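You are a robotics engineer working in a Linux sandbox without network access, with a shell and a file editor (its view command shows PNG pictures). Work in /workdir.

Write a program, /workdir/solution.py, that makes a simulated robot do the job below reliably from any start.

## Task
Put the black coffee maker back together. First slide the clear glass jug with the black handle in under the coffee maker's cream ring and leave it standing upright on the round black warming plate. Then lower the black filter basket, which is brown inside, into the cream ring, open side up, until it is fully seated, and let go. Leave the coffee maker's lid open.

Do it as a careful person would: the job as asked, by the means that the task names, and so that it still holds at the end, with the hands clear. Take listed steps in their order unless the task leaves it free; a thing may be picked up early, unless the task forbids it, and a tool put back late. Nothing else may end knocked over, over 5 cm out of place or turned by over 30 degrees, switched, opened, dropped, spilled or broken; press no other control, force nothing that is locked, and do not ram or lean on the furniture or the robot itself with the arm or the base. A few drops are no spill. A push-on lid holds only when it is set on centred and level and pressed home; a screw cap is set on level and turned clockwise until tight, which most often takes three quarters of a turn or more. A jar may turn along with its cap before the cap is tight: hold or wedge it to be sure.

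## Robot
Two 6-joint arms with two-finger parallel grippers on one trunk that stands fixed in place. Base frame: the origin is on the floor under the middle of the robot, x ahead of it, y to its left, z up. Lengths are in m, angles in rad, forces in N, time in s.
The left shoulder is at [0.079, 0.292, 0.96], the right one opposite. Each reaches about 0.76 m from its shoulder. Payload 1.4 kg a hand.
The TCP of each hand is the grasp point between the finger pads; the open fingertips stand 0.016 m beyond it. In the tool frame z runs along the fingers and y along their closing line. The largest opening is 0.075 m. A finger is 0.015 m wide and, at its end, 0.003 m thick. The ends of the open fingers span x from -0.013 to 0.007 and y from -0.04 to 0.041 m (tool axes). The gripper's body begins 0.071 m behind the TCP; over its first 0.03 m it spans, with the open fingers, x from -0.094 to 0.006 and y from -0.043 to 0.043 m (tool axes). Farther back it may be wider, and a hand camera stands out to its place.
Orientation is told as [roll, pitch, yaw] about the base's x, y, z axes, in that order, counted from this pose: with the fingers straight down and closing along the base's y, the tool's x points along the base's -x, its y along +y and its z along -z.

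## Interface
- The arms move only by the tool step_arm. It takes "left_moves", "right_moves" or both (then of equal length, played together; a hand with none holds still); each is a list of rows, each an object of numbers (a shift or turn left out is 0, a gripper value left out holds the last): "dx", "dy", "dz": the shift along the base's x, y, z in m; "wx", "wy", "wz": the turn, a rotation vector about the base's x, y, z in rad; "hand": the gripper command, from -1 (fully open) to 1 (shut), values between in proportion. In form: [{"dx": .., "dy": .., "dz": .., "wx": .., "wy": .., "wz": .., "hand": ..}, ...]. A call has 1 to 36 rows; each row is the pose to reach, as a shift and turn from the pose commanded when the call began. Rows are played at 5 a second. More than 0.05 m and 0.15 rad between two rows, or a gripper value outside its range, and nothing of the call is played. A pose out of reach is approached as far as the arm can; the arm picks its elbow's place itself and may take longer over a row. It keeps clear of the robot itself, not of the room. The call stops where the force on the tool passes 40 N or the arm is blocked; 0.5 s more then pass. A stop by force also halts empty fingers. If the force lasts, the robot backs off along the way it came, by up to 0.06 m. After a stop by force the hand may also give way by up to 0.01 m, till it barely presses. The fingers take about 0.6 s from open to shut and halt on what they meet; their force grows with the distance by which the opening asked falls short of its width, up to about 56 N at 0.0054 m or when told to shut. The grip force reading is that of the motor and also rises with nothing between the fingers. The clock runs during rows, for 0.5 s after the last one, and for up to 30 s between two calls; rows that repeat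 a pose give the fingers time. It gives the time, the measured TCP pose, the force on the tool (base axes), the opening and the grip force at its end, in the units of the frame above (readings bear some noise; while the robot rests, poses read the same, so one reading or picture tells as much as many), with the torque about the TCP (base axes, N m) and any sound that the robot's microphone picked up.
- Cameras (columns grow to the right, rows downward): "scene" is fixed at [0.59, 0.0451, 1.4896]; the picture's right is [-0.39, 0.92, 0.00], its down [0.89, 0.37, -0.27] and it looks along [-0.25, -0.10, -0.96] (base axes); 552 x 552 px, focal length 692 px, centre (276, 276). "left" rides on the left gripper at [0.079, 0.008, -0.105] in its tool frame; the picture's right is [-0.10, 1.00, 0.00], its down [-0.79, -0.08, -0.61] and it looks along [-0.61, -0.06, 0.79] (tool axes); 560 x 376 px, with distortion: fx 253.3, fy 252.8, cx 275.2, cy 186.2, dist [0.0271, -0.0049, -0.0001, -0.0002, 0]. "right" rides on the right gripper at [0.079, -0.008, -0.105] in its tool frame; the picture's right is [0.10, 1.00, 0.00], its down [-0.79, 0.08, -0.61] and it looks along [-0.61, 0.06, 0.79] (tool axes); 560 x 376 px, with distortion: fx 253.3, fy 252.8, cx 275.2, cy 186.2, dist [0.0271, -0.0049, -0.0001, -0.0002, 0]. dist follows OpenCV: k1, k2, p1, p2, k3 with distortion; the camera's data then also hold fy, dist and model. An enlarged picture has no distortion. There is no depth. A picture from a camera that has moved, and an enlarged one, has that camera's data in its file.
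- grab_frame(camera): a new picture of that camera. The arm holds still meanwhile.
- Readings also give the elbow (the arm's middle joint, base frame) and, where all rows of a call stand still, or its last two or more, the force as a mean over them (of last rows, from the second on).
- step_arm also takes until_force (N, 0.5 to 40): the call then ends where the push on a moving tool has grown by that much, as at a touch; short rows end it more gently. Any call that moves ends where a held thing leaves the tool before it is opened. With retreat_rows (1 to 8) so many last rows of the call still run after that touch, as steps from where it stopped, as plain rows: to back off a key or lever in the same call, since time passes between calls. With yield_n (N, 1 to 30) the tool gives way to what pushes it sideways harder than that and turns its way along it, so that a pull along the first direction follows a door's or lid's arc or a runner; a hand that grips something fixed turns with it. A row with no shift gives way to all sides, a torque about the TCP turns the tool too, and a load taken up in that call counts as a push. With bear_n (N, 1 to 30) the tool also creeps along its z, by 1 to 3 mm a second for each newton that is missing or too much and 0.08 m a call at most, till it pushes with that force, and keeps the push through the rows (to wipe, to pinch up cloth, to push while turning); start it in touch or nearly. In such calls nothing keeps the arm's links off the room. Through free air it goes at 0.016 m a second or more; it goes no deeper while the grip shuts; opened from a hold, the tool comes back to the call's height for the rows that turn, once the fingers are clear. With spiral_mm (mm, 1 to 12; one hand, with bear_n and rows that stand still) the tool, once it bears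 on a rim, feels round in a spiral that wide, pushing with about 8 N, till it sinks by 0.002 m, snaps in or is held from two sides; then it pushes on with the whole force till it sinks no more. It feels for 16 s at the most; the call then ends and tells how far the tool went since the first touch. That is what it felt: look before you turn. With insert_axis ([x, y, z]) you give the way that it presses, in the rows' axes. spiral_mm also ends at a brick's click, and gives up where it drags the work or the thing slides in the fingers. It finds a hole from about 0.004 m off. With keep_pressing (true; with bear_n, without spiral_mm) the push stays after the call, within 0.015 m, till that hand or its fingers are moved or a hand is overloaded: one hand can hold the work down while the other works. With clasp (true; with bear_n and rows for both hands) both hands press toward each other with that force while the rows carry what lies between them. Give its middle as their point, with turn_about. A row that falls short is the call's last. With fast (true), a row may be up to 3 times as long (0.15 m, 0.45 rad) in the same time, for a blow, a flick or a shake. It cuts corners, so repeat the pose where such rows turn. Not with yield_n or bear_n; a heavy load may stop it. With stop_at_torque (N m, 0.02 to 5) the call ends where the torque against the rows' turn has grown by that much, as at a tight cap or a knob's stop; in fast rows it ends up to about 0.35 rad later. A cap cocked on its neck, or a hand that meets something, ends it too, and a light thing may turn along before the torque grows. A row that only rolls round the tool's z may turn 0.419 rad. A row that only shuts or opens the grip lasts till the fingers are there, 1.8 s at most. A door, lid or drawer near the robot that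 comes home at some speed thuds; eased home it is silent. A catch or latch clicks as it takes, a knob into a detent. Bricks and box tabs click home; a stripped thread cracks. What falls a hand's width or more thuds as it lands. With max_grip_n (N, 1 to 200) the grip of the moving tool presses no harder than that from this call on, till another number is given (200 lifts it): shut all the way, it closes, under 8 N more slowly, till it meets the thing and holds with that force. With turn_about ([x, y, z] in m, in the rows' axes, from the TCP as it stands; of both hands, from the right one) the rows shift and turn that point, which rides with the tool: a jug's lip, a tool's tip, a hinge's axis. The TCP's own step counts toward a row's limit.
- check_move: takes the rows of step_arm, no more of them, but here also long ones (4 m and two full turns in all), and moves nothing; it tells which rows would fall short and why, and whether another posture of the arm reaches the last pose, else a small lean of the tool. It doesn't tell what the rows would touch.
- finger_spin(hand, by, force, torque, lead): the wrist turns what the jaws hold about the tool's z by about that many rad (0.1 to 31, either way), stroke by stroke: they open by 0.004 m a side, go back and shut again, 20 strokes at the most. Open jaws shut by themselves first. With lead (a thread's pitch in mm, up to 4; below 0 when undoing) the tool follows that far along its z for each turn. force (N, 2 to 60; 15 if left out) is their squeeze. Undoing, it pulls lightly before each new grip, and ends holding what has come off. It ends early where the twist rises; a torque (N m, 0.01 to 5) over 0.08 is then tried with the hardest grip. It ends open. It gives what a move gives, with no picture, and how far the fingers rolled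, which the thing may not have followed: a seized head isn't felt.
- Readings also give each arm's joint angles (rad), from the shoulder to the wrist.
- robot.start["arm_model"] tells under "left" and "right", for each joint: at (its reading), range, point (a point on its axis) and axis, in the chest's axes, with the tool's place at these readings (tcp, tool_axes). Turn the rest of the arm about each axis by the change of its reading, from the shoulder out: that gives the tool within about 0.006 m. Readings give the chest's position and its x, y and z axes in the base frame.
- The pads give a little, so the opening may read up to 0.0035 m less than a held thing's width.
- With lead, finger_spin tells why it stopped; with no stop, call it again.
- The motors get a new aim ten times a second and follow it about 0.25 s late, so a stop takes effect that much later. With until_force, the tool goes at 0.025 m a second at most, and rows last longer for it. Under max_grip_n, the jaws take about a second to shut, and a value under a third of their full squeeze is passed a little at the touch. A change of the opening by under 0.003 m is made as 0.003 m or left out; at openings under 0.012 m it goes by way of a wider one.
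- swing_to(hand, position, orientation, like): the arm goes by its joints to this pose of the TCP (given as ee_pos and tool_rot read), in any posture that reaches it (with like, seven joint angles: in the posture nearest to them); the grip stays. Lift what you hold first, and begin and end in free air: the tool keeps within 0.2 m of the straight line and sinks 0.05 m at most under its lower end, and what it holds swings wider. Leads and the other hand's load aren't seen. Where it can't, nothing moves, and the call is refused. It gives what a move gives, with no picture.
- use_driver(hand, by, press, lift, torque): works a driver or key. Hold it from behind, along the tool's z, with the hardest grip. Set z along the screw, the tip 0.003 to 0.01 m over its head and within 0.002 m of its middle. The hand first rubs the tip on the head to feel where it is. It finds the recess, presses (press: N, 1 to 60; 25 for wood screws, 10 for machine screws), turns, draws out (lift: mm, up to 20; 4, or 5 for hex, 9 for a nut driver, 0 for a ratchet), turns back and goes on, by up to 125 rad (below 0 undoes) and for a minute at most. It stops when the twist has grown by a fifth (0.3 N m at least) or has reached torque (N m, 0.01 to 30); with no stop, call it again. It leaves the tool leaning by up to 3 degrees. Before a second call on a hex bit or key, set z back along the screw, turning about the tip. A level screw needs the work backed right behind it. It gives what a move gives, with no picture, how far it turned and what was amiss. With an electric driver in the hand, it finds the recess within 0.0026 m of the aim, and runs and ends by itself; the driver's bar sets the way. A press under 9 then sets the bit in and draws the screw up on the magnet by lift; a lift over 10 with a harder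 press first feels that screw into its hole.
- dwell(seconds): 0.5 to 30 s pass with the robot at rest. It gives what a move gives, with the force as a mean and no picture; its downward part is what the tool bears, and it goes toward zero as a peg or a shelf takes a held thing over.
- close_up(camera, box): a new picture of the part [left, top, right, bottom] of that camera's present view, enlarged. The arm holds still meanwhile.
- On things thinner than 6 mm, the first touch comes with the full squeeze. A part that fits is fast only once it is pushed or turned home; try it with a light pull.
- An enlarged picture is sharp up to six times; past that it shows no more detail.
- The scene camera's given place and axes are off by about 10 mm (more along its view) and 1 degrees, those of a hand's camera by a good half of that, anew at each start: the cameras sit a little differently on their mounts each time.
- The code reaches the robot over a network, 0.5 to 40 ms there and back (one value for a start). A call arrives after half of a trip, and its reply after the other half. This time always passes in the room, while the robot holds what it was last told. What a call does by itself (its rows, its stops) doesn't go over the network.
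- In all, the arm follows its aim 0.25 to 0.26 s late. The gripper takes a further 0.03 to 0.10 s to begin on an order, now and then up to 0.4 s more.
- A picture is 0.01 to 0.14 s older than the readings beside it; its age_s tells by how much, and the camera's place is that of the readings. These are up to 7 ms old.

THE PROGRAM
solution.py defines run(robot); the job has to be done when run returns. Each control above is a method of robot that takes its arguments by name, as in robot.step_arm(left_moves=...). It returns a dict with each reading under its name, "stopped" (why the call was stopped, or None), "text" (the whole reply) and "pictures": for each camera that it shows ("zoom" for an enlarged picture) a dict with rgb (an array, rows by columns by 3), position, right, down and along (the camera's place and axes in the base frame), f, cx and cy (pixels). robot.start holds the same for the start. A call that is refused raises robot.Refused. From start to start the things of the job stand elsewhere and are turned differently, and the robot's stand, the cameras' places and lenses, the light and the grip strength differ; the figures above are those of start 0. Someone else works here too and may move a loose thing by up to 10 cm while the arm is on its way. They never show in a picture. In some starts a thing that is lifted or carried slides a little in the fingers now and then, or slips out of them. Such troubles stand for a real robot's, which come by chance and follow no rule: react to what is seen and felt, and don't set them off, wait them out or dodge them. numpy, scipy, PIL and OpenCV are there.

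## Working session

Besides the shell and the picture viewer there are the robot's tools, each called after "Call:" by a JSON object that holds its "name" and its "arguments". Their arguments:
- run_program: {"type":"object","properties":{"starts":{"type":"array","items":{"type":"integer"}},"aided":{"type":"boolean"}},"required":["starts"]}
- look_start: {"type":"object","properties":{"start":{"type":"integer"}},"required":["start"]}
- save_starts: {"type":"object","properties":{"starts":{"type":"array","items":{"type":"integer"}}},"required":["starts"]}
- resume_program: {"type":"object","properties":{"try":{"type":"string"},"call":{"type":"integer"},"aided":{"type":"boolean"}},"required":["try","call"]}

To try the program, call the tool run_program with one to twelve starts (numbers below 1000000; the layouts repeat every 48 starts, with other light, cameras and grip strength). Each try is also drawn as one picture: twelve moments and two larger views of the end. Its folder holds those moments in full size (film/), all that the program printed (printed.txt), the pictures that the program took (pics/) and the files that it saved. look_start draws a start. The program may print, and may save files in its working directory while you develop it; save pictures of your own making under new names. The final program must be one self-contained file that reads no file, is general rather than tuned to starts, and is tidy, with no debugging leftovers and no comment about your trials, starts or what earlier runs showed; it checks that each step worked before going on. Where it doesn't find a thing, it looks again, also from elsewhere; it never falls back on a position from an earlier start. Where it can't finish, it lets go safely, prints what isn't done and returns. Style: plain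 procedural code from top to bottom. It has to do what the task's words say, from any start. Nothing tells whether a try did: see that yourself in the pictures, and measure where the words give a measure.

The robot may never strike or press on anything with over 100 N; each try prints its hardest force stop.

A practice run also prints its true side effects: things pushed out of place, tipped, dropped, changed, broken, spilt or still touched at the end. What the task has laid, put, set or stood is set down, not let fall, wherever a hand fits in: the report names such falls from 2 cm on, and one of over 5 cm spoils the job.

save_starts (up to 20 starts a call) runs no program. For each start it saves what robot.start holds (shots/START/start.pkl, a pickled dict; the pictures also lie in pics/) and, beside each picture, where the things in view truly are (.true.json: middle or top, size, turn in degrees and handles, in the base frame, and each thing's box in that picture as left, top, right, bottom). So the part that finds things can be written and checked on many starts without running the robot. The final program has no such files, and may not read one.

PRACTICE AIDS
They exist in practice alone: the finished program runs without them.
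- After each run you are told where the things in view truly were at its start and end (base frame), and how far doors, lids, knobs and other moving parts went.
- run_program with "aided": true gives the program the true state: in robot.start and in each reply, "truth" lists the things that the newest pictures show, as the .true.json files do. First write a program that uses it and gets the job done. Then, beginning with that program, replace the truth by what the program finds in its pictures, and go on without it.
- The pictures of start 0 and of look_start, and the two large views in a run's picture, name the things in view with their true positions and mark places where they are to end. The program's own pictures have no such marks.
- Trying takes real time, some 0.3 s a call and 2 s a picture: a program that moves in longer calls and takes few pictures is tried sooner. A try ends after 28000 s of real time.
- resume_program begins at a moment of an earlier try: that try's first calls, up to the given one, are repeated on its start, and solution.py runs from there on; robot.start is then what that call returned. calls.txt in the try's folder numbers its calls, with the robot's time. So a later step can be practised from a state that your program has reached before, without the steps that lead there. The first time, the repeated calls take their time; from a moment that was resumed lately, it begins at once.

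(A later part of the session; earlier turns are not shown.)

```bash
cd /workdir && cat src/p3_see.py
```

```text
# ---------------------------------------------------------------- what is known, and how well
# The state holds six numbers for each of these names. Those of a hand are the errors of its joint
# readings, "play" is what they leave unexplained, all others are a shift and turn of a base pose.

NAMES = [hand + part for hand in HANDS for part in ("", " play", " camera")] + [*FIXED, *LOOSE]
SLOT = {name: slice(6 * i, 6 * i + 6) for i, name in enumerate(NAMES)}
SIZE = 6 * len(NAMES)
PLAY = np.repeat([0.0012, 0.3 * DEG], 3)


def new_state(robot):
    start = robot.start
    s = SimpleNamespace(robot=robot, read=dict(start), random=np.random.default_rng(0),
                        x=np.zeros(SIZE), cov=1e-10 * np.eye(SIZE), base={}, parent={}, turn_seen={},
                        arm={}, friction={}, weight={}, trail={}, grasp_number=None,
                        tried={(name, hand): np.zeros(len(GRASPS[name][0])) for name in LOOSE for hand in HANDS})
    for hand in HANDS:
        arm = s.arm[hand] = arm_model(start, hand)
        told = start["pictures"][hand]
        axes = Rotation.from_matrix(np.array([told["right"], told["down"], told["along"]]).T).as_matrix()
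        assume(s, hand + " camera", inv(arm.tool) @ frame(told["position"], axes),
               (0.004, 0.003, 0.007, 0.7 * DEG, 0.7 * DEG, 0.7 * DEG), hand)
        s.cov[SLOT[hand], SLOT[hand]] = np.diag(np.square(np.array([1.2, 1.2, 1.6, 2, 2, 2.5]) * DEG))
        s.cov[SLOT[hand + " play"], SLOT[hand + " play"]] = np.diag(PLAY ** 2)
        s.friction[hand], s.weight[hand], s.trail[hand] = np.zeros(6), 0.0, []
    return s


def assume(s, name, T, spread, parent=None):
    """Begin anew with a thing at pose T, given in the frame of the hand that it rides on, if any."""
    k = SLOT[name]
    s.base[name], s.parent[name], s.x[k] = T, parent, 0
    s.cov[k, :] = s.cov[:, k] = 0
    s.cov[k, k] = np.diag(np.square(spread))


def loosen(s, name, spread):
    s.cov[SLOT[name], SLOT[name]] += np.diag(np.square(spread))


def readings(s, hand):
    return np.array(s.read[hand + "_joint angles"])[JOINTS]


def opening(s, hand):
    return s.read[hand + "_grip_width"]


def twist(x):
    return frame(x[..., :3], turn(x[..., 3:]))


def pose(s, name, x=None):
    """Where a hand's tool frame or a thing truly is, in the base frame."""
    x = s.x if x is None else x
    if name in HANDS:
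        return tool_pose(s.arm[name], readings(s, name) + x[..., SLOT[name]]) @ twist(x[..., SLOT[name + " play"]])
    T = s.base[name] @ twist(x[..., SLOT[name]])
    return pose(s, s.parent[name], x) @ T if s.parent[name] else T


def things(s):
    return [name for name in FIXED + LOOSE if name in s.base]


def held(s, hand):
    return next((name for name in LOOSE if s.parent.get(name) == hand), None)


def grip(s, name):
    """The pose of the tool that holds a thing, in that thing's frame."""
    return inv(pose(s, name)) @ pose(s, s.parent[name])


# ---------------------------------------------------------------- fitting shapes to a picture's edges

def prepare(hand, picture):
    f = np.array([picture["f"], picture.get("fy", picture["f"])])
    centre = np.array([picture["cx"], picture["cy"]]) - 0.5
    lens = np.array([[f[0], 0, centre[0]], [0, f[1], centre[1]], [0, 0, 1]])
    rgb = cv2.undistort(picture["rgb"], lens, np.array(picture.get("dist", [0] * 5), float))
    level = np.log(cv2.GaussianBlur(rgb.astype("f"), (0, 0), 0.7) + 60)
    slope = np.stack(np.gradient(cv2.GaussianBlur(level.mean(2), (0, 0), 0.9))[::-1], -1)
    slope /= np.linalg.norm(slope, axis=-1, keepdims=True) + 0.015
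    slope[[0, -1]] = slope[:, [0, -1]] = 0
    return SimpleNamespace(hand=hand, f=f, centre=centre, level=level, slope=slope, size=np.array(rgb.shape[1::-1]))


def project(view, points):
    return points[..., :2] / np.maximum(points[..., 2:], 0.01) * view.f + view.centre


def from_camera(s, view, name, x=None):
    return inv(pose(s, view.hand + " camera", x)) @ pose(s, name, x)


def mesh_of(s, name):
    return finger_mesh(opening(s, name)) if name in HANDS else MESH[name]


def scenery(s, view):
    """All that may hide something from this camera, as pairs of a mesh and its pose in the camera's frame."""
    parts = [(mesh_of(s, name), from_camera(s, view, name)) for name in things(s) + list(HANDS)]
    parts += [(PALM, from_camera(s, view, hand)) for hand in HANDS]
    other = OTHER[view.hand]
    arm = s.arm[other]
    moved = links(arm, readings(s, other) + s.x[SLOT[other]])
    spine = [put(moved[i], p[None])[0] for i, p in ((1, arm.point[2]), (2, arm.point[3]), (5, arm.wrist))]
    spine.append(put(pose(s, other), np.array([[-0.044, 0, -0.09]]))[0])
    eye = inv(pose(s, view.hand + " camera"))
    return parts + [(rod(spine[i:i + 2], 0.045, 6), eye) for i in range(3)]


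def front_faces(parts):
    quads, faces = [], []
    for mesh, T in parts:
        quad, normal = put(T, mesh["quad"]), mesh["face"][:, :3] @ T[:3, :3].T
        seen = ((normal * quad[:, 0]).sum(1) < 0) & (quad[:, :, 2].max(1) > 0.01)
        quads.append(quad[seen])
        faces.append(np.c_[normal, mesh["face"][:, 3]][seen])
    quads = np.concatenate(quads)
    return quads, np.concatenate(faces), np.cross(quads, np.roll(quads, -1, 1)).transpose(1, 2, 0).astype("f")


def cast(faces, rays):
    """Depth and shade of the nearest face along each ray."""
    quads, face, sides = faces
    ray, hit = np.nonzero(np.all([rays.astype("f") @ side <= 1e-9 for side in sides], 0))
    along = (face[hit, :3] * quads[hit, 0]).sum(1) / ((face[hit, :3] * rays[ray]).sum(1) - 1e-12)
    order = np.argsort(-along)[:(along > 0).sum()]
    depth, shade = np.full(len(rays), 9.0), np.full(len(rays), ROOM)
    depth[ray[order]], shade[ray[order]] = along[order], face[hit[order], 3]
    return depth, shade


def outline(view, mesh, T, faces, border=10):
    """Visible edge points, their normals in the picture and whether these are known to point to the brighter side."""
    to_eye = inv(T)[:3, 3] - mesh["point"]
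    one, two = mesh["one"], mesh["two"]
    sees_one, sees_two = (one[:, :3] * to_eye).sum(1) > 0, (two[:, :3] * to_eye).sum(1) > 0
    crease = (one[:, 3] == CREAM) & ((one[:, :3] * two[:, :3]).sum(1) < 0.5)
    spot = put(T, mesh["point"])
    uv = project(view, spot)
    edge = (sees_one != sees_two) | (sees_one & (crease | (one[:, 3] != two[:, 3])))
    edge &= (spot[:, 2] > 0.02) & (uv > border).all(1) & (uv < view.size - 1 - border).all(1)
    spot, depth = spot[edge], spot[edge, 2:]
    normal = unit(np.cross(spot, mesh["tangent"][edge] @ T[:3, :3].T) * (1, 1, 0))
    (near, before), (far, after) = (cast(faces, (spot + gap * normal) / depth) for gap in (-0.0004, 0.0004))
    shows = (before != after) | (before == CREAM) | ((before == GLASS) & (abs(near - far) > 0.01))
    shows &= abs(np.minimum(near, far) - depth[:, 0]) < 0.008
    signed = (np.minimum(before, after) < GLASS) & (np.maximum(before, after) > GLASS)
    return mesh["point"][edge][shows], (normal[:, :2] * np.where(after > before, 1, -1)[:, None])[shows], signed[shows]


def agreement(view, uv, normal, signed):
    """How well the picture's slopes agree with sets of edge points, 1 at best."""
    at = np.rint(uv).astype(int).clip(0, view.size - 1)
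    slope = view.slope[at[..., 1], at[..., 0]]
    across = slope[..., 0] * normal[:, 0] + slope[..., 1] * normal[:, 1]
    along = slope[..., 0] * normal[:, 1] - slope[..., 1] * normal[:, 0]
    return (np.where(signed, across, across ** 2) - along ** 2).mean(-1)


def nearest_edges(view, uv, normal, signed, reach):
    """For each point, the way along its normal to the likeliest edge (in pixels) and that edge's strength."""
    steps = np.arange(-reach - 1, reach + 1.1, 0.5)
    line = (uv[:, None] + steps[:, None] * normal[:, None]).astype("f")
    level = cv2.remap(view.level, line[..., 0], line[..., 1], cv2.INTER_LINEAR, borderMode=cv2.BORDER_REPLICATE)
    rise = level[:, 2:] - level[:, :-2]
    rise = np.where(signed[:, None], rise.mean(2), np.sqrt((rise ** 2).mean(2)))
    middle, steps = rise[:, 1:-1], steps[2:-2]
    peak = (middle >= rise[:, 2:]) & (middle > rise[:, :-2]) & (middle > 0.012)
    merit = peak * np.sqrt(middle.clip(0, 0.2)) * np.exp(-(steps / reach) ** 2)
    i, j = np.arange(len(uv)), merit.argmax(1)
    before, top, after = rise[i, j], rise[i, j + 1], rise[i, j + 2]
    offset = steps[j] + 0.5 * np.clip(0.5 * (before - after) / np.minimum(before - 2 * top + after, -1e-9), -0.5, 0.5)
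    return offset, np.where(merit[i, j] > 0, np.clip(top / 0.05, 0, 1), 0)


def expected_edges(s, view, names):
    faces = front_faces(scenery(s, view))
    points, normal, signed = zip(*[outline(view, mesh_of(s, n), from_camera(s, view, n), faces) for n in names])
    return list(zip(names, points)), np.concatenate(normal), np.concatenate(signed)


def linearise(s, view, points, root):
    """Pixels and depths of the edge points, and how the pixels move along each column of root."""
    x = s.x + np.r_[np.zeros((1, SIZE)), 0.01 * root.T]
    spot = np.concatenate([put(from_camera(s, view, name, x), p) for name, p in points], 1)
    uv = project(view, spot)
    return uv[0], spot[0, :, 2], (uv[1:] - uv[0]) / 0.01


def coarse_guess(s, view, points, normal, signed, root):
    """Try random states within the present doubt and narrow down on the best."""
    uv, _, moves = linearise(s, view, points, root)
    few = slice(None, None, 1 + len(uv) // 200)
    uv, moves = uv[few], moves[:, few].reshape(SIZE, -1)
    ways, pixels, _ = np.linalg.svd(moves / np.sqrt(len(uv)), full_matrices=False)
    ways, pixels = ways[:, :8], pixels[:8]
    best = np.zeros((1, 8))
    blur = 1.3 * pixels[0]
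    while blur > 0.8:
        count = int(np.clip(30 * blur ** 2, 500, 6000))
        tries = best[s.random.integers(len(best), size=count)]
        tries = np.r_[best, tries + s.random.normal(size=(count, 8)) * np.minimum(1.3, blur / (pixels + 1e-9))]
        seen = uv.astype("f") + (tries.astype("f") @ (ways.T @ moves).astype("f")).reshape(len(tries), -1, 2)
        merit = 100 * agreement(view, seen, normal[few].astype("f"), signed[few]) - 0.5 * (tries ** 2).sum(1)
        best = tries[np.argsort(-merit)[:1 + int(2 * blur)]]
        blur /= 2.2
    return ways @ best[0]


def fit(s, view, names, least=0.5):
    """Fit these things to the picture, and keep the result if at least that share of their edges is found.
    Returns the share, the surplus of found edge points over missed ones, and the same for the parts
    that show a thing's turn; or None if the things are hardly in view."""
    before, root = s.x, np.linalg.cholesky(s.cov + 1e-12 * np.eye(SIZE))
    points, normal, signed = expected_edges(s, view, names)
    if len(normal) < 30:
        return None
    z = coarse_guess(s, view, points, normal, signed, root)
    s.x = before + root @ z
    points, normal, signed = expected_edges(s, view, names)
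    if len(normal) < 30:
        s.x = before
        return None
    for reach in (5, 4, 3, 2, 2):
        uv, depth, moves = linearise(s, view, points, root)
        gain = (moves * normal).sum(2).T
        offset, strength = nearest_edges(view, uv, normal, signed, reach)
        noise = 8 * (0.5 ** 2 + (0.0004 * view.f[0] / depth) ** 2)
        wanted = offset + gain @ z
        for _ in range(3):
            weight = strength / noise / (1 + ((wanted - gain @ z) / (reach / 2.5)) ** 2) ** 2
            certainty = gain.T @ (gain * weight[:, None]) + np.eye(SIZE)
            z = np.linalg.solve(certainty, gain.T @ (weight * wanted))
        s.x = before + root @ z
    found = strength * (abs(offset) < 1 + 0.0003 * view.f[0] / depth)
    jutting = np.concatenate([np.hypot(p[:, 0], p[:, 1]) > ROUND.get(name, 1) for name, p in points])
    if found.mean() >= least:
        s.cov = root @ np.linalg.solve(certainty, root.T)
    else:
        s.x = before
    return SimpleNamespace(share=found.mean(), surplus=(2 * found - 1).sum(), turn=(2 * found[jutting] - 1).sum())


# ---------------------------------------------------------------- finding the things

def scan(s, view, name, poses, radius, heights=(0,), taken=()):
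    """The best places for a shape among level shifts of the given poses, best first and well apart.
    taken lists pairs of a pose and the distance that the shape must keep from it."""
    eye = inv(pose(s, view.hand + " camera"))
    step = max(0.0025, 0.012 * np.linalg.norm(put(eye, poses[:1, :3, 3])))
    across = step * np.arange(-(radius // step), radius // step + 1)
    shifts = np.stack(grid(across, across, heights), 1)
    shifts = shifts[np.hypot(shifts[:, 0], shifts[:, 1]) <= radius]
    for T, distance in taken:
        shifts = shifts[gap(frame(shifts) @ poses[0], T) > distance]
    near = radius < 0.05
    in_front = [part for part in scenery(s, view) if near and part[0] is not MESH[name]]
    merits = np.zeros((len(poses), len(shifts)))
    for T, merit in zip(eye @ poses, merits):
        faces = front_faces([(MESH[name], T), *in_front])
        points, normal, signed = outline(view, MESH[name], T, faces, 10 if near else -500)
        few = slice(None, None, 1 if near else 1 + len(points) // 130)
        for k in range(0, len(shifts) if len(points) >= 20 else 0, 4000):
            spot = put(T, points[few]).astype("f") + (shifts[k:k + 4000] @ eye[:3, :3].T).astype("f")[:, None]
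            merit[k:k + 4000] = len(points) * agreement(view, project(view, spot), normal[few], signed[few])
    best = []
    while len(best) < 3 and merits.max(initial=0) > 0:
        i, j = np.unravel_index(merits.argmax(), merits.shape)
        best.append(frame(shifts[j]) @ poses[i])
        alike = np.linalg.norm(poses[:, :3, :3] - poses[i, :3, :3], axis=(1, 2)) < (0.7 if near else 3)
        merits[np.ix_(alike, np.linalg.norm((shifts - shifts[j])[:, :2], axis=1) < 0.03)] = 0
    return best


def turned_guesses(s, view, name, T):
    """The likeliest turns of a thing that stands about at T."""
    return scan(s, view, name, upright(T[:3, 3], np.arange(0, 360, 10) * DEG), 0.008)


def standing(shift, yaw):
    """The doubt about a thing that stands on a known level."""
    return np.array([shift, shift, 0.0005, 0.1 * DEG, 0.1 * DEG, yaw])


def belief(s):
    return s.x.copy(), s.cov.copy(), dict(s.base), dict(s.parent)


def adopt(s, kept):
    s.x, s.cov, s.base, s.parent = (part.copy() for part in kept)


def choose(s, view, name, guesses, spread, needed):
    """Fit a thing anew from each guess at its pose and keep the best fit, if its surplus is more than needed."""
    before = kept = belief(s)
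    best = None
    for T in guesses:
        adopt(s, before)
        assume(s, name, T, spread)
        result = fit(s, view, [name])
        if DEBUG > 1: print('   choose', name, T[:3,3].round(3), round(yaw_of(T)/DEG), show(result), needed)
        if result and result.share > 0.62 and result.surplus > needed:
            best, needed, kept = result, result.surplus, belief(s)
    adopt(s, kept)
    return best


def gap(a, b):
    """Level distance between two poses."""
    return np.linalg.norm(a[..., :2, 3] - b[..., :2, 3], axis=-1)


def find_fixed(s, view):
    """Look for whichever of the machine and the tables is not known yet."""
    eye = pose(s, view.hand + " camera")
    sight = eye[:3, :3] @ (0, -0.3, 1)
    for name in FIXED:
        machine = [pose(s, n) for n in ("ring", "machine") if n in s.base]
        if name in s.base or bool(machine) == (name == "ring"):
            continue
        if name == "machine":
            del s.base["ring"]
            if not choose(s, view, name, turned_guesses(s, view, name, machine[0]), standing(0.01, 5 * DEG), 100):
                assume(s, "ring", machine[0], standing(0.01, 0))
            continue
        middle = eye[:3, 3] + sight * (HEIGHT[name] - eye[2, 3]) / min(sight[2], -0.3)
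        if name == "stand":
            middle[:2] = machine[0][:2, 3]
        guesses = scan(s, view, name, frame(middle)[None], 0.12 if name == "stand" else 0.55,
                       np.linspace(-0.04, 0.04, 5) / (2 if machine else 1),
                       [(machine[0], 0.2)] if name == "table" else [])
        choose(s, view, name, [frame((*T[:2, 3], HEIGHT[name])) for T in guesses], standing(0.03, 0), 60)


def check_turn(s, view, name, result):
    """Try other turns of a thing whose jutting parts are not where they were thought to be."""
    before = belief(s)
    guesses = turned_guesses(s, view, name, pose(s, name))
    other = choose(s, view, name, guesses, standing(0.004, 5 * DEG), result.surplus + 6)
    if other and other.turn > min(10, s.turn_seen.get(name, 0)):
        return other
    adopt(s, before)
    return result


def follow_held(s, view, name):
    """See how a thing sits in the fingers."""
    loosen(s, name, np.repeat([0.0015, 1.2 * DEG], 3))
    result = fit(s, view, [name], 0.62)
    if result and result.share < 0.7:
        before = belief(s)
        loosen(s, name, np.repeat([0.008, 8 * DEG], 3))
        wider = fit(s, view, [name], 0.62)
        if wider and wider.share > max(0.62, result.share + 0.05):
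            return wider
        adopt(s, before)
    return result


def follow_loose(s, view, name):
    """Find a loose thing where it was, or else wherever it stands on the table now."""
    result = None
    if name in s.base:
        free = "machine" in s.base and in_machine(s, name)
        loosen(s, name, np.repeat([0.002, 1.5 * DEG], 3) if free else standing(0.004, 3 * DEG))
        result = fit(s, view, [name], 0.6)
        if result is None:
            return None
    if "table" in s.base and (result is None or result.share < 0.68):
        taken = [(pose(s, n), 0.1) for n in obstacles(s, name) if n in LOOSE]
        middle = upright(pose(s, "table")[:3, 3], np.arange(0, 360, 30) * DEG)
        places = scan(s, view, name, middle, 0.16, taken=taken)
        places = [T for T in places if result is None or result.share < 0.6 or gap(T, pose(s, name)) > 0.012]
        found = choose(s, view, name, places, standing(0.005, 10 * DEG), max(40, result.surplus + 25 if result else 0))
        if found:
            result, s.turn_seen[name] = found, 0
    if result and result.share > 0.6 and result.turn < 8:
        result = check_turn(s, view, name, result)
    if result and result.share > 0.6:
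        s.turn_seen[name] = max(s.turn_seen.get(name, 0), result.turn)
    return result


def follow_fixed(s, view):
    """Refine the arm's errors and the places of the machine and the tables."""
    known = [name for name in things(s) if name in FIXED]
    loosen(s, view.hand, np.full(6, 0.08 * DEG))
    if "machine" in known:
        loosen(s, "machine", standing(0.0002, 0.5 * DEG))
    result = fit(s, view, known, 0.58) if known else None
    if result and result.share < 0.58:
        before = belief(s)
        loosen(s, view.hand, np.full(6, 1.2 * DEG))
        result = fit(s, view, known, 0.62)
        if not result or result.share < 0.62:
            adopt(s, before)
    if result and result.share > 0.58 and result.turn < 0:
        machine = fit(s, view, ["machine"], 2)
        if machine and machine.turn < 0:
            check_turn(s, view, "machine", machine)
    if result:
        s.turn_seen["machine"] = max(s.turn_seen.get("machine", 0), result.turn)
    return result


def digest(s, hand, picture):
    """Bring what is known up to date with a picture. Returns the share of each loose thing's edges that
    was found in it (None: out of view)."""
    view = prepare(hand, picture)
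    if DEBUG: record(s, hand, picture)
    fit(s, view, [hand], 0.6)
    fixed = follow_fixed(s, view)
    if not {"machine", "table", "stand"} <= set(s.base):
        find_fixed(s, view)
    shares = {}
    for name in LOOSE:
        result = (follow_held if s.parent.get(name) else follow_loose)(s, view, name)
        shares[name] = result and result.share
        if DEBUG: s.shown[name] = result
    if DEBUG: report(s, view, fixed)
    return shares
```

```bash
cd /workdir && cat src/p4_plan.py
```

```text
# ---------------------------------------------------------------- reach and clearance

def distance(name, points):
    """From points in a thing's frame to its solids."""
    x0, x1, y, z0, z1, r = np.array(SOLIDS[name], "f").T
    points = points.astype("f")[..., None]
    dx = abs(points[..., 0, :] - (x0 + x1) / 2) - (x1 - x0) / 2 + r
    dy = abs(points[..., 1, :]) - y + r
    dz = abs(points[..., 2, :] - (z0 + z1) / 2) - (z1 - z0) / 2
    flat = np.sqrt(dx.clip(0) ** 2 + dy.clip(0) ** 2) + np.maximum(dx, dy).clip(None, 0) - r
    return (np.sqrt(flat.clip(0) ** 2 + dz.clip(0) ** 2) + np.maximum(flat, dz).clip(None, 0)).min(-1)


def obstacles(s, *without):
    return {name: pose(s, name) for name in things(s) if name not in without and not s.parent[name]}


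def clearance(around, centres, radii):
    gaps = [(distance(name, put(inv(T), centres)) - radii).min(-1) for name, T in around.items()]
    return np.min([np.ones(centres.shape[:-2]), *gaps], 0)


def leeway(around, centres, radii):
    """How far balls are inside the space taken to be free: near the shoulders, and from there to the tables."""
    flat = centres[..., :2]
    inside = [0.4 - np.linalg.norm(flat - (0.08, y), axis=-1) for y in (-0.29, 0.29)]
    for end in (T[:2, 3] for name, T in around.items() if name in ("table", "machine", "ring")):
        nearest = (flat @ end / (end @ end)).clip(0, 1)[..., None] * end
        inside.append(0.25 - np.linalg.norm(flat - nearest, axis=-1))
    return (np.max(inside, 0) - radii).min(-1)


def arm_balls(arm, moved):
    elbow, cuff, motor, wrist = (put(moved[i], p[None]) for i, p in
                                 ((1, arm.point[2]), (2, arm.point[3]), (3, arm.point[4]), (3, arm.wrist)))
    forearm = elbow + np.array([[0.2], [0.4], [0.6], [0.8]]) * (cuff - elbow)
    return np.concatenate([forearm, cuff, wrist, cuff + motor - wrist], -2), np.array([0.03] * 4 + [0.043, 0.044, 0.049])


def hand_balls(width):
    return np.r_[finger_balls(width), BALLS["palm"]]


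def moved_balls(T, balls):
    return np.c_[put(T, balls[:, :3]), balls[:, 3]]


def occupied(s, hand, q):
    """Balls that cover an arm and its hand at the given joint readings."""
    moved = links(s.arm[hand], q + s.x[SLOT[hand]])
    return np.r_[np.c_[arm_balls(s.arm[hand], moved)], moved_balls(moved[-1] @ s.arm[hand].tool, hand_balls(0.075))]


def joints(s, hand, T):
    """The joint readings at which the tool truly is at T."""
    return joints_for(s.arm[hand], T @ inv(twist(s.x[SLOT[hand + " play"]]))) - s.x[SLOT[hand]]


def margins(s, hand, T, around, balls, other=None):
    """For a stack of tool poses, what is left (in metres or the like) to the joints' ends, to the robot's
    body, to the things around and to the unknown room. other: balls of the other arm to stay away from."""
    arm, q = s.arm[hand], joints(s, hand, T)
    left = np.ones((len(T), 4))
    left[:, 0] = np.min([0.16 * (q - arm.range[:, 0]).min(1), 0.16 * (arm.range[:, 1] - q).min(1),
                         0.08 * (q[:, 2] - 0.33), 0.16 * (2.65 - q[:, 2])], 0)
    k = left[:, 0] > 0
    limb, sizes = arm_balls(arm, links(arm, q[k]))
    centres, radii = np.concatenate([limb, put(T[k], balls[:, :3])], 1), np.r_[sizes, balls[:, 3]]
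    left[k, 1] = 2 * ((distance("body", centres) - radii).min(1) - 0.038)
    left[k, 2] = clearance(around, centres, radii)
    left[k, 3] = 0.02 + leeway(around, centres, radii)
    if other is not None:
        apart = np.linalg.norm(centres[:, :, None] - other[:, :3], axis=-1) - radii[:, None] - other[:, 3]
        left[k, 1] = np.minimum(left[k, 1], apart.min((1, 2)) - 0.04)
    return left


def penalty(left):
    return ((0.03 - left).clip(0) / 0.02) ** 2


def strain(left):
    """The cost of having these margins; infinite where one is too small."""
    return np.where(left.min(-1) > 0.005, penalty(left).sum(-1), np.inf)


def route(s, hand, start, goal, balls, around, other, up=None):
    """Tool poses of a clear way from start to goal, or None. up: a direction in the tool frame to keep upright."""
    arm, t = s.arm[hand], np.linspace(0, 1, 25)[:, None]
    way = tool_pose(arm, (1 - t) * joints_for(arm, start) + t * joints_for(arm, goal))
    way[:, :3, 3] = (1 - t) * start[:3, 3] + t * goal[:3, 3]
    if up is not None:
        up = way[:, :3, :3] @ up
        way[:, :3, :3] = turn(np.cross(up, unit((1 - t) * up[0] + t * up[-1]))) @ way[:, :3, :3]
    bulge = np.sin(np.pi * t * np.arange(1, 5))
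    scale = np.outer([1, 0.5, 0.3, 0.2], [1, 1, 1, 4])
    for rounds, count in ((6, 30), (14, 70), (14, 70)):
        best = np.zeros((1, 4, 4))
        for spread in np.geomspace(0.07, 0.008, rounds):
            tries = best[s.random.integers(len(best), size=count)] + s.random.normal(0, spread, (count, 4, 4)) * scale
            tries = np.r_[best, best.mean(0)[None], tries]
            offset = bulge @ tries
            ways = frame(way[:, :3, 3] + offset[..., :3], turn(Z, offset[..., 3]) @ way[:, :3, :3])
            left = margins(s, hand, ways.reshape(-1, 4, 4), around, balls, other).reshape(len(ways), len(t), 4)
            length = np.linalg.norm(np.diff(ways[..., :3, :] * (0.06, 0.06, 0.06, 1), axis=1), axis=(2, 3)).sum(1)
            order = np.argsort((penalty(left) + 600 * (0.01 - left).clip(0)).sum((1, 2)) + 25 * length)
            best = tries[order[:5]]
        left = left[order[0]]
        if (left > np.minimum(0.008, np.minimum(left[0], left[-1]) - 0.002)).all():
            return ways[order[0]]
    return None


def other_arm(s, hand):
    return occupied(s, OTHER[hand], readings(s, OTHER[hand]))


def empty_route(s, hand, goal, width, other):
    return route(s, hand, pose(s, hand), goal, hand_balls(width), obstacles(s), other)


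def loaded_route(s, hand, name, grasp, start, goal, other):
    """The tool's way for carrying a thing, held by this grasp, from one of its poses to another."""
    balls = np.r_[hand_balls(0.015), moved_balls(inv(grasp), BALLS[name])]
    return route(s, hand, start @ grasp, goal @ grasp, balls, obstacles(s, name), other, grasp[2, :3])


def lookouts(s, hand, target, keep_off, azimuths=np.arange(-90, 91, 15) * DEG):
    """Tool poses from which the hand's camera has a good view of the target, best first."""
    azimuth, pitch, far = grid(azimuths, np.arange(40, 91, 10) * DEG, np.arange(0.26, 0.55, 0.04))
    R = pointing(azimuth, pitch)
    mount = s.base[hand + " camera"]
    sight = R @ mount[:3, :3] @ unit(np.array([0, -0.33, 1]))
    T = frame(target - far[:, None] * sight - R @ mount[:3, 3], R)
    left = margins(s, hand, T, obstacles(s), hand_balls(0.075), keep_off) - (0, 0, 0.03, 0)
    along = ((target - keep_off[:, :3]) @ sight.T).clip(0.05, far)
    aside = np.linalg.norm(target - along[..., None] * sight - keep_off[:, None, :3], axis=-1) - keep_off[:, 3:]
    cost = strain(left) + 10 * far + 30 * (0.08 - aside.min(0)).clip(0) + 2 * abs(pitch - 65 * DEG)
    return T[np.argsort(cost)[:np.isfinite(cost).sum()]]


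# ---------------------------------------------------------------- choosing grasps and places

def wall_grasps(azimuths, radius, height, lean, cost):
    """Pinches of a round wall from above; the hand slants along the wall."""
    return [(frame(radius * heading(a) + height * Z, turn(heading(a - np.pi / 2), lean) @ pointing(a + side, p * DEG)),
             0.055 * Z, cost + (0.4 if p < 55 else 0))
            for a in np.array(azimuths) * DEG for side in (-np.pi / 2, np.pi / 2) for p in (48, 62, 76)]


def make_grasps():
    """Rows of the tool's pose in the thing's frame, the shift from there that frees the fingers, and a cost."""
    jug = [(frame((0.092, 0, 0.085), pointing(np.pi, p * DEG)), away, 0.0)
           for p in (20, 25, 30) for away in (0.06 * Z, 0.04 * X + 0.015 * Z)]
    jug += [(frame((0.091, 0, z), pointing(np.pi, p * DEG)), 0.055 * Z, 0.0)
            for p, z in ((40, 0.09), (52, 0.095), (64, 0.099))]
    jug += wall_grasps((60, 90, 120, 150, 210, 240, 270, 300), 0.052, 0.122, 12 * DEG, 1.0)
    basket = wall_grasps(range(60, 301, 30), 0.05, 0.083, 0.0, 0.0)
    return {name: [np.array(column) for column in zip(*rows)] for name, rows in (("jug", jug), ("basket", basket))}


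GRASPS = make_grasps()
GAPE = 0.044        # opening of the fingers on their way to a grasp and from it
LIFT = 0.03         # how high a thing is lifted off the table
HOVER = 0.011       # how high the jug's foot is over the plate while it slides in
LEAVE = {"jug": 0.04 * X, "basket": 0.05 * Z}       # the hand's way out after letting go in the machine


def in_machine(s, name):
    """Whether the jug is at least partly under the ring, or the basket in it."""
    return gap(pose(s, name), pose(s, "machine")) < {"jug": 0.12, "basket": 0.05}[name]


def lifted(s, name):
    """A standing thing's pose after it has been lifted."""
    if name == "jug" and in_machine(s, name):
        return upright((*pose(s, name)[:2, 3], HEIGHT["machine"] + HOVER), yaw_of(pose(s, name)))
    return raised(pose(s, name), LIFT)


def tool_costs(s, hand, name, tools):
    """Cost of passing through sets of tool poses (..., steps, 4, 4), the thing itself left aside."""
    flat = tools.reshape(-1, *tools.shape[-3:])
    cost, around = np.zeros(len(flat)), obstacles(s, name)
    for step in range(flat.shape[1]):
        k = np.isfinite(cost)
        cost[k] += strain(margins(s, hand, flat[k, step], around, hand_balls(GAPE))) / flat.shape[1]
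    return cost.reshape(tools.shape[:-3])


def load_costs(s, name, poses, *without):
    balls = BALLS[name]
    return strain(clearance(obstacles(s, name, *without), put(poses, balls[:, :3]), balls[:, 3])[..., None])


def grasp_costs(s, hand, name, spots, above, grasps, away):
    """Cost of taking a thing from each spot to the pose above it, or the other way, with each grasp."""
    ways = np.broadcast_arrays(spots[:, None], spots[:, None] @ frame(away), above[:, None])
    return tool_costs(s, hand, name, np.stack(ways, 2) @ grasps[:, None])


def table_spots(s, name):
    """Poses in which a thing could stand on the table, and the cost of each."""
    table = pose(s, "table")
    x, y, yaw = grid(*[np.arange(-2, 3) * 0.042] * 2, np.arange(0, 360, 15) * DEG)
    spots = upright(table[:3, 3] + np.c_[x, y, 0 * x], yaw)
    cost = load_costs(s, name, spots, "table", "stand") + 3 * gap(spots, pose(s, name)) + 40 * (x * x + y * y)
    k = np.isfinite(cost) & (np.hypot(x, y) < 0.1)
    return spots[k], cost[k]


def home_costs(s, hand, name, grasps):
    """The ways of a thing into the machine (its poses, step by step) and the cost of each with each grasp."""
    machine, now = pose(s, "machine"), pose(s, name)
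    if name == "jug":
        side, yaw, way_in = grid((-1, 1), np.arange(30, 81, 5) * DEG, np.arange(-45, 46, 15) * DEG)
        yaw = side * yaw
        steps = np.stack([r * heading(way_in) + HOVER * Z for r in (0.16, 0.105, 0.05, 0)] + [0 * heading(yaw)], 1)
    else:
        yaw = np.arange(-110, 111, 10) * DEG
        steps = np.multiply.outer(SEAT[name] + np.array([0.078, 0.025, 0]), Z)[None]
    ways = machine @ upright(steps, yaw[:, None])
    cost = 0.3 * abs(yaw) + 4 * (gap(ways[:, 0], now) - gap(ways[:, 0], now).min())
    if in_machine(s, name):
        ways, cost = ways[:, -2:], 3 * abs(wrap(yaw_of(ways[:, 0]) - yaw_of(now)))
    else:
        cost += load_costs(s, name, ways[:, :-1], "machine", "stand").mean(1) + load_costs(s, name, ways[:, 0])
    passed = np.concatenate([ways, ways[:, -1:] @ frame(LEAVE[name])], 1)
    return ways, tool_costs(s, hand, name, passed[:, None] @ grasps[:, None]) + cost[:, None]


def plan(s, name, home_too=True):
    """The next carry of a thing: (cost, hand, grasp number, spot). Spot None means into the machine;
    otherwise it is first stood elsewhere on the table, where it can be taken better."""
    grasps, away, liking = (column.copy() for column in GRASPS[name])
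    take = {h: s.tried[name, h].copy() for h in HANDS}
    holder = s.parent[name]
    for h in HANDS:
        if holder:
            grasps[s.grasp_number] = grip(s, name)
            take[h] += np.where((np.arange(len(grasps)) == s.grasp_number) & (h == holder), 0, np.inf)
        else:
            take[h] += liking + grasp_costs(s, h, name, pose(s, name)[None], lifted(s, name)[None], grasps, away)[0]
    home = {h: home_costs(s, h, name, grasps)[1].min(0) for h in HANDS}
    options = [((take[h] + home[h]).min(), h, (take[h] + home[h]).argmin(), None) for h in HANDS if home_too]
    spots, stand = table_spots(s, name)
    if len(spots) and min([np.inf] + [option[0] for option in options]) > 3.5:
        there = {h: np.full((len(spots), len(grasps)), np.inf) for h in HANDS}
        for h in HANDS:
            k = np.isfinite(np.minimum(take[h], home[h]))
            there[h][:, k] = grasp_costs(s, h, name, spots, raised(spots, LIFT), grasps[k], away[k])
        onward = np.min([(there[h] + liking + home[h]).min(1) for h in HANDS], 0)
        for h in HANDS:
            total = take[h] + there[h] + (2.5 + stand + np.minimum(onward, 20))[:, None]
            spot, number = np.unravel_index(total.argmin(), total.shape)
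            options.append((total.min(), h, number, spots[spot]))
    return min(options, key=lambda option: option[0], default=(np.inf, None, None, None))


def delivery(s, hand, name, grasp, start, spot, other):
    """The last steps of a thing to a spot or into the machine and the tool's way to the first of them, or None."""
    if spot is None:
        ways, cost = home_costs(s, hand, name, grasp[None])
        ways = ways[np.argsort(cost[:, 0])[:min(3, np.isfinite(cost).sum())]]
    else:
        ways = [np.array([raised(spot, LIFT), spot])]
    for steps in ways:
        if spot is None and in_machine(s, name):
            return steps, np.array([start, steps[0]]) @ grasp
        way = loaded_route(s, hand, name, grasp, start, raised(steps[0], 0.004), other)
        if way is not None:
            return steps, way
    return None
```

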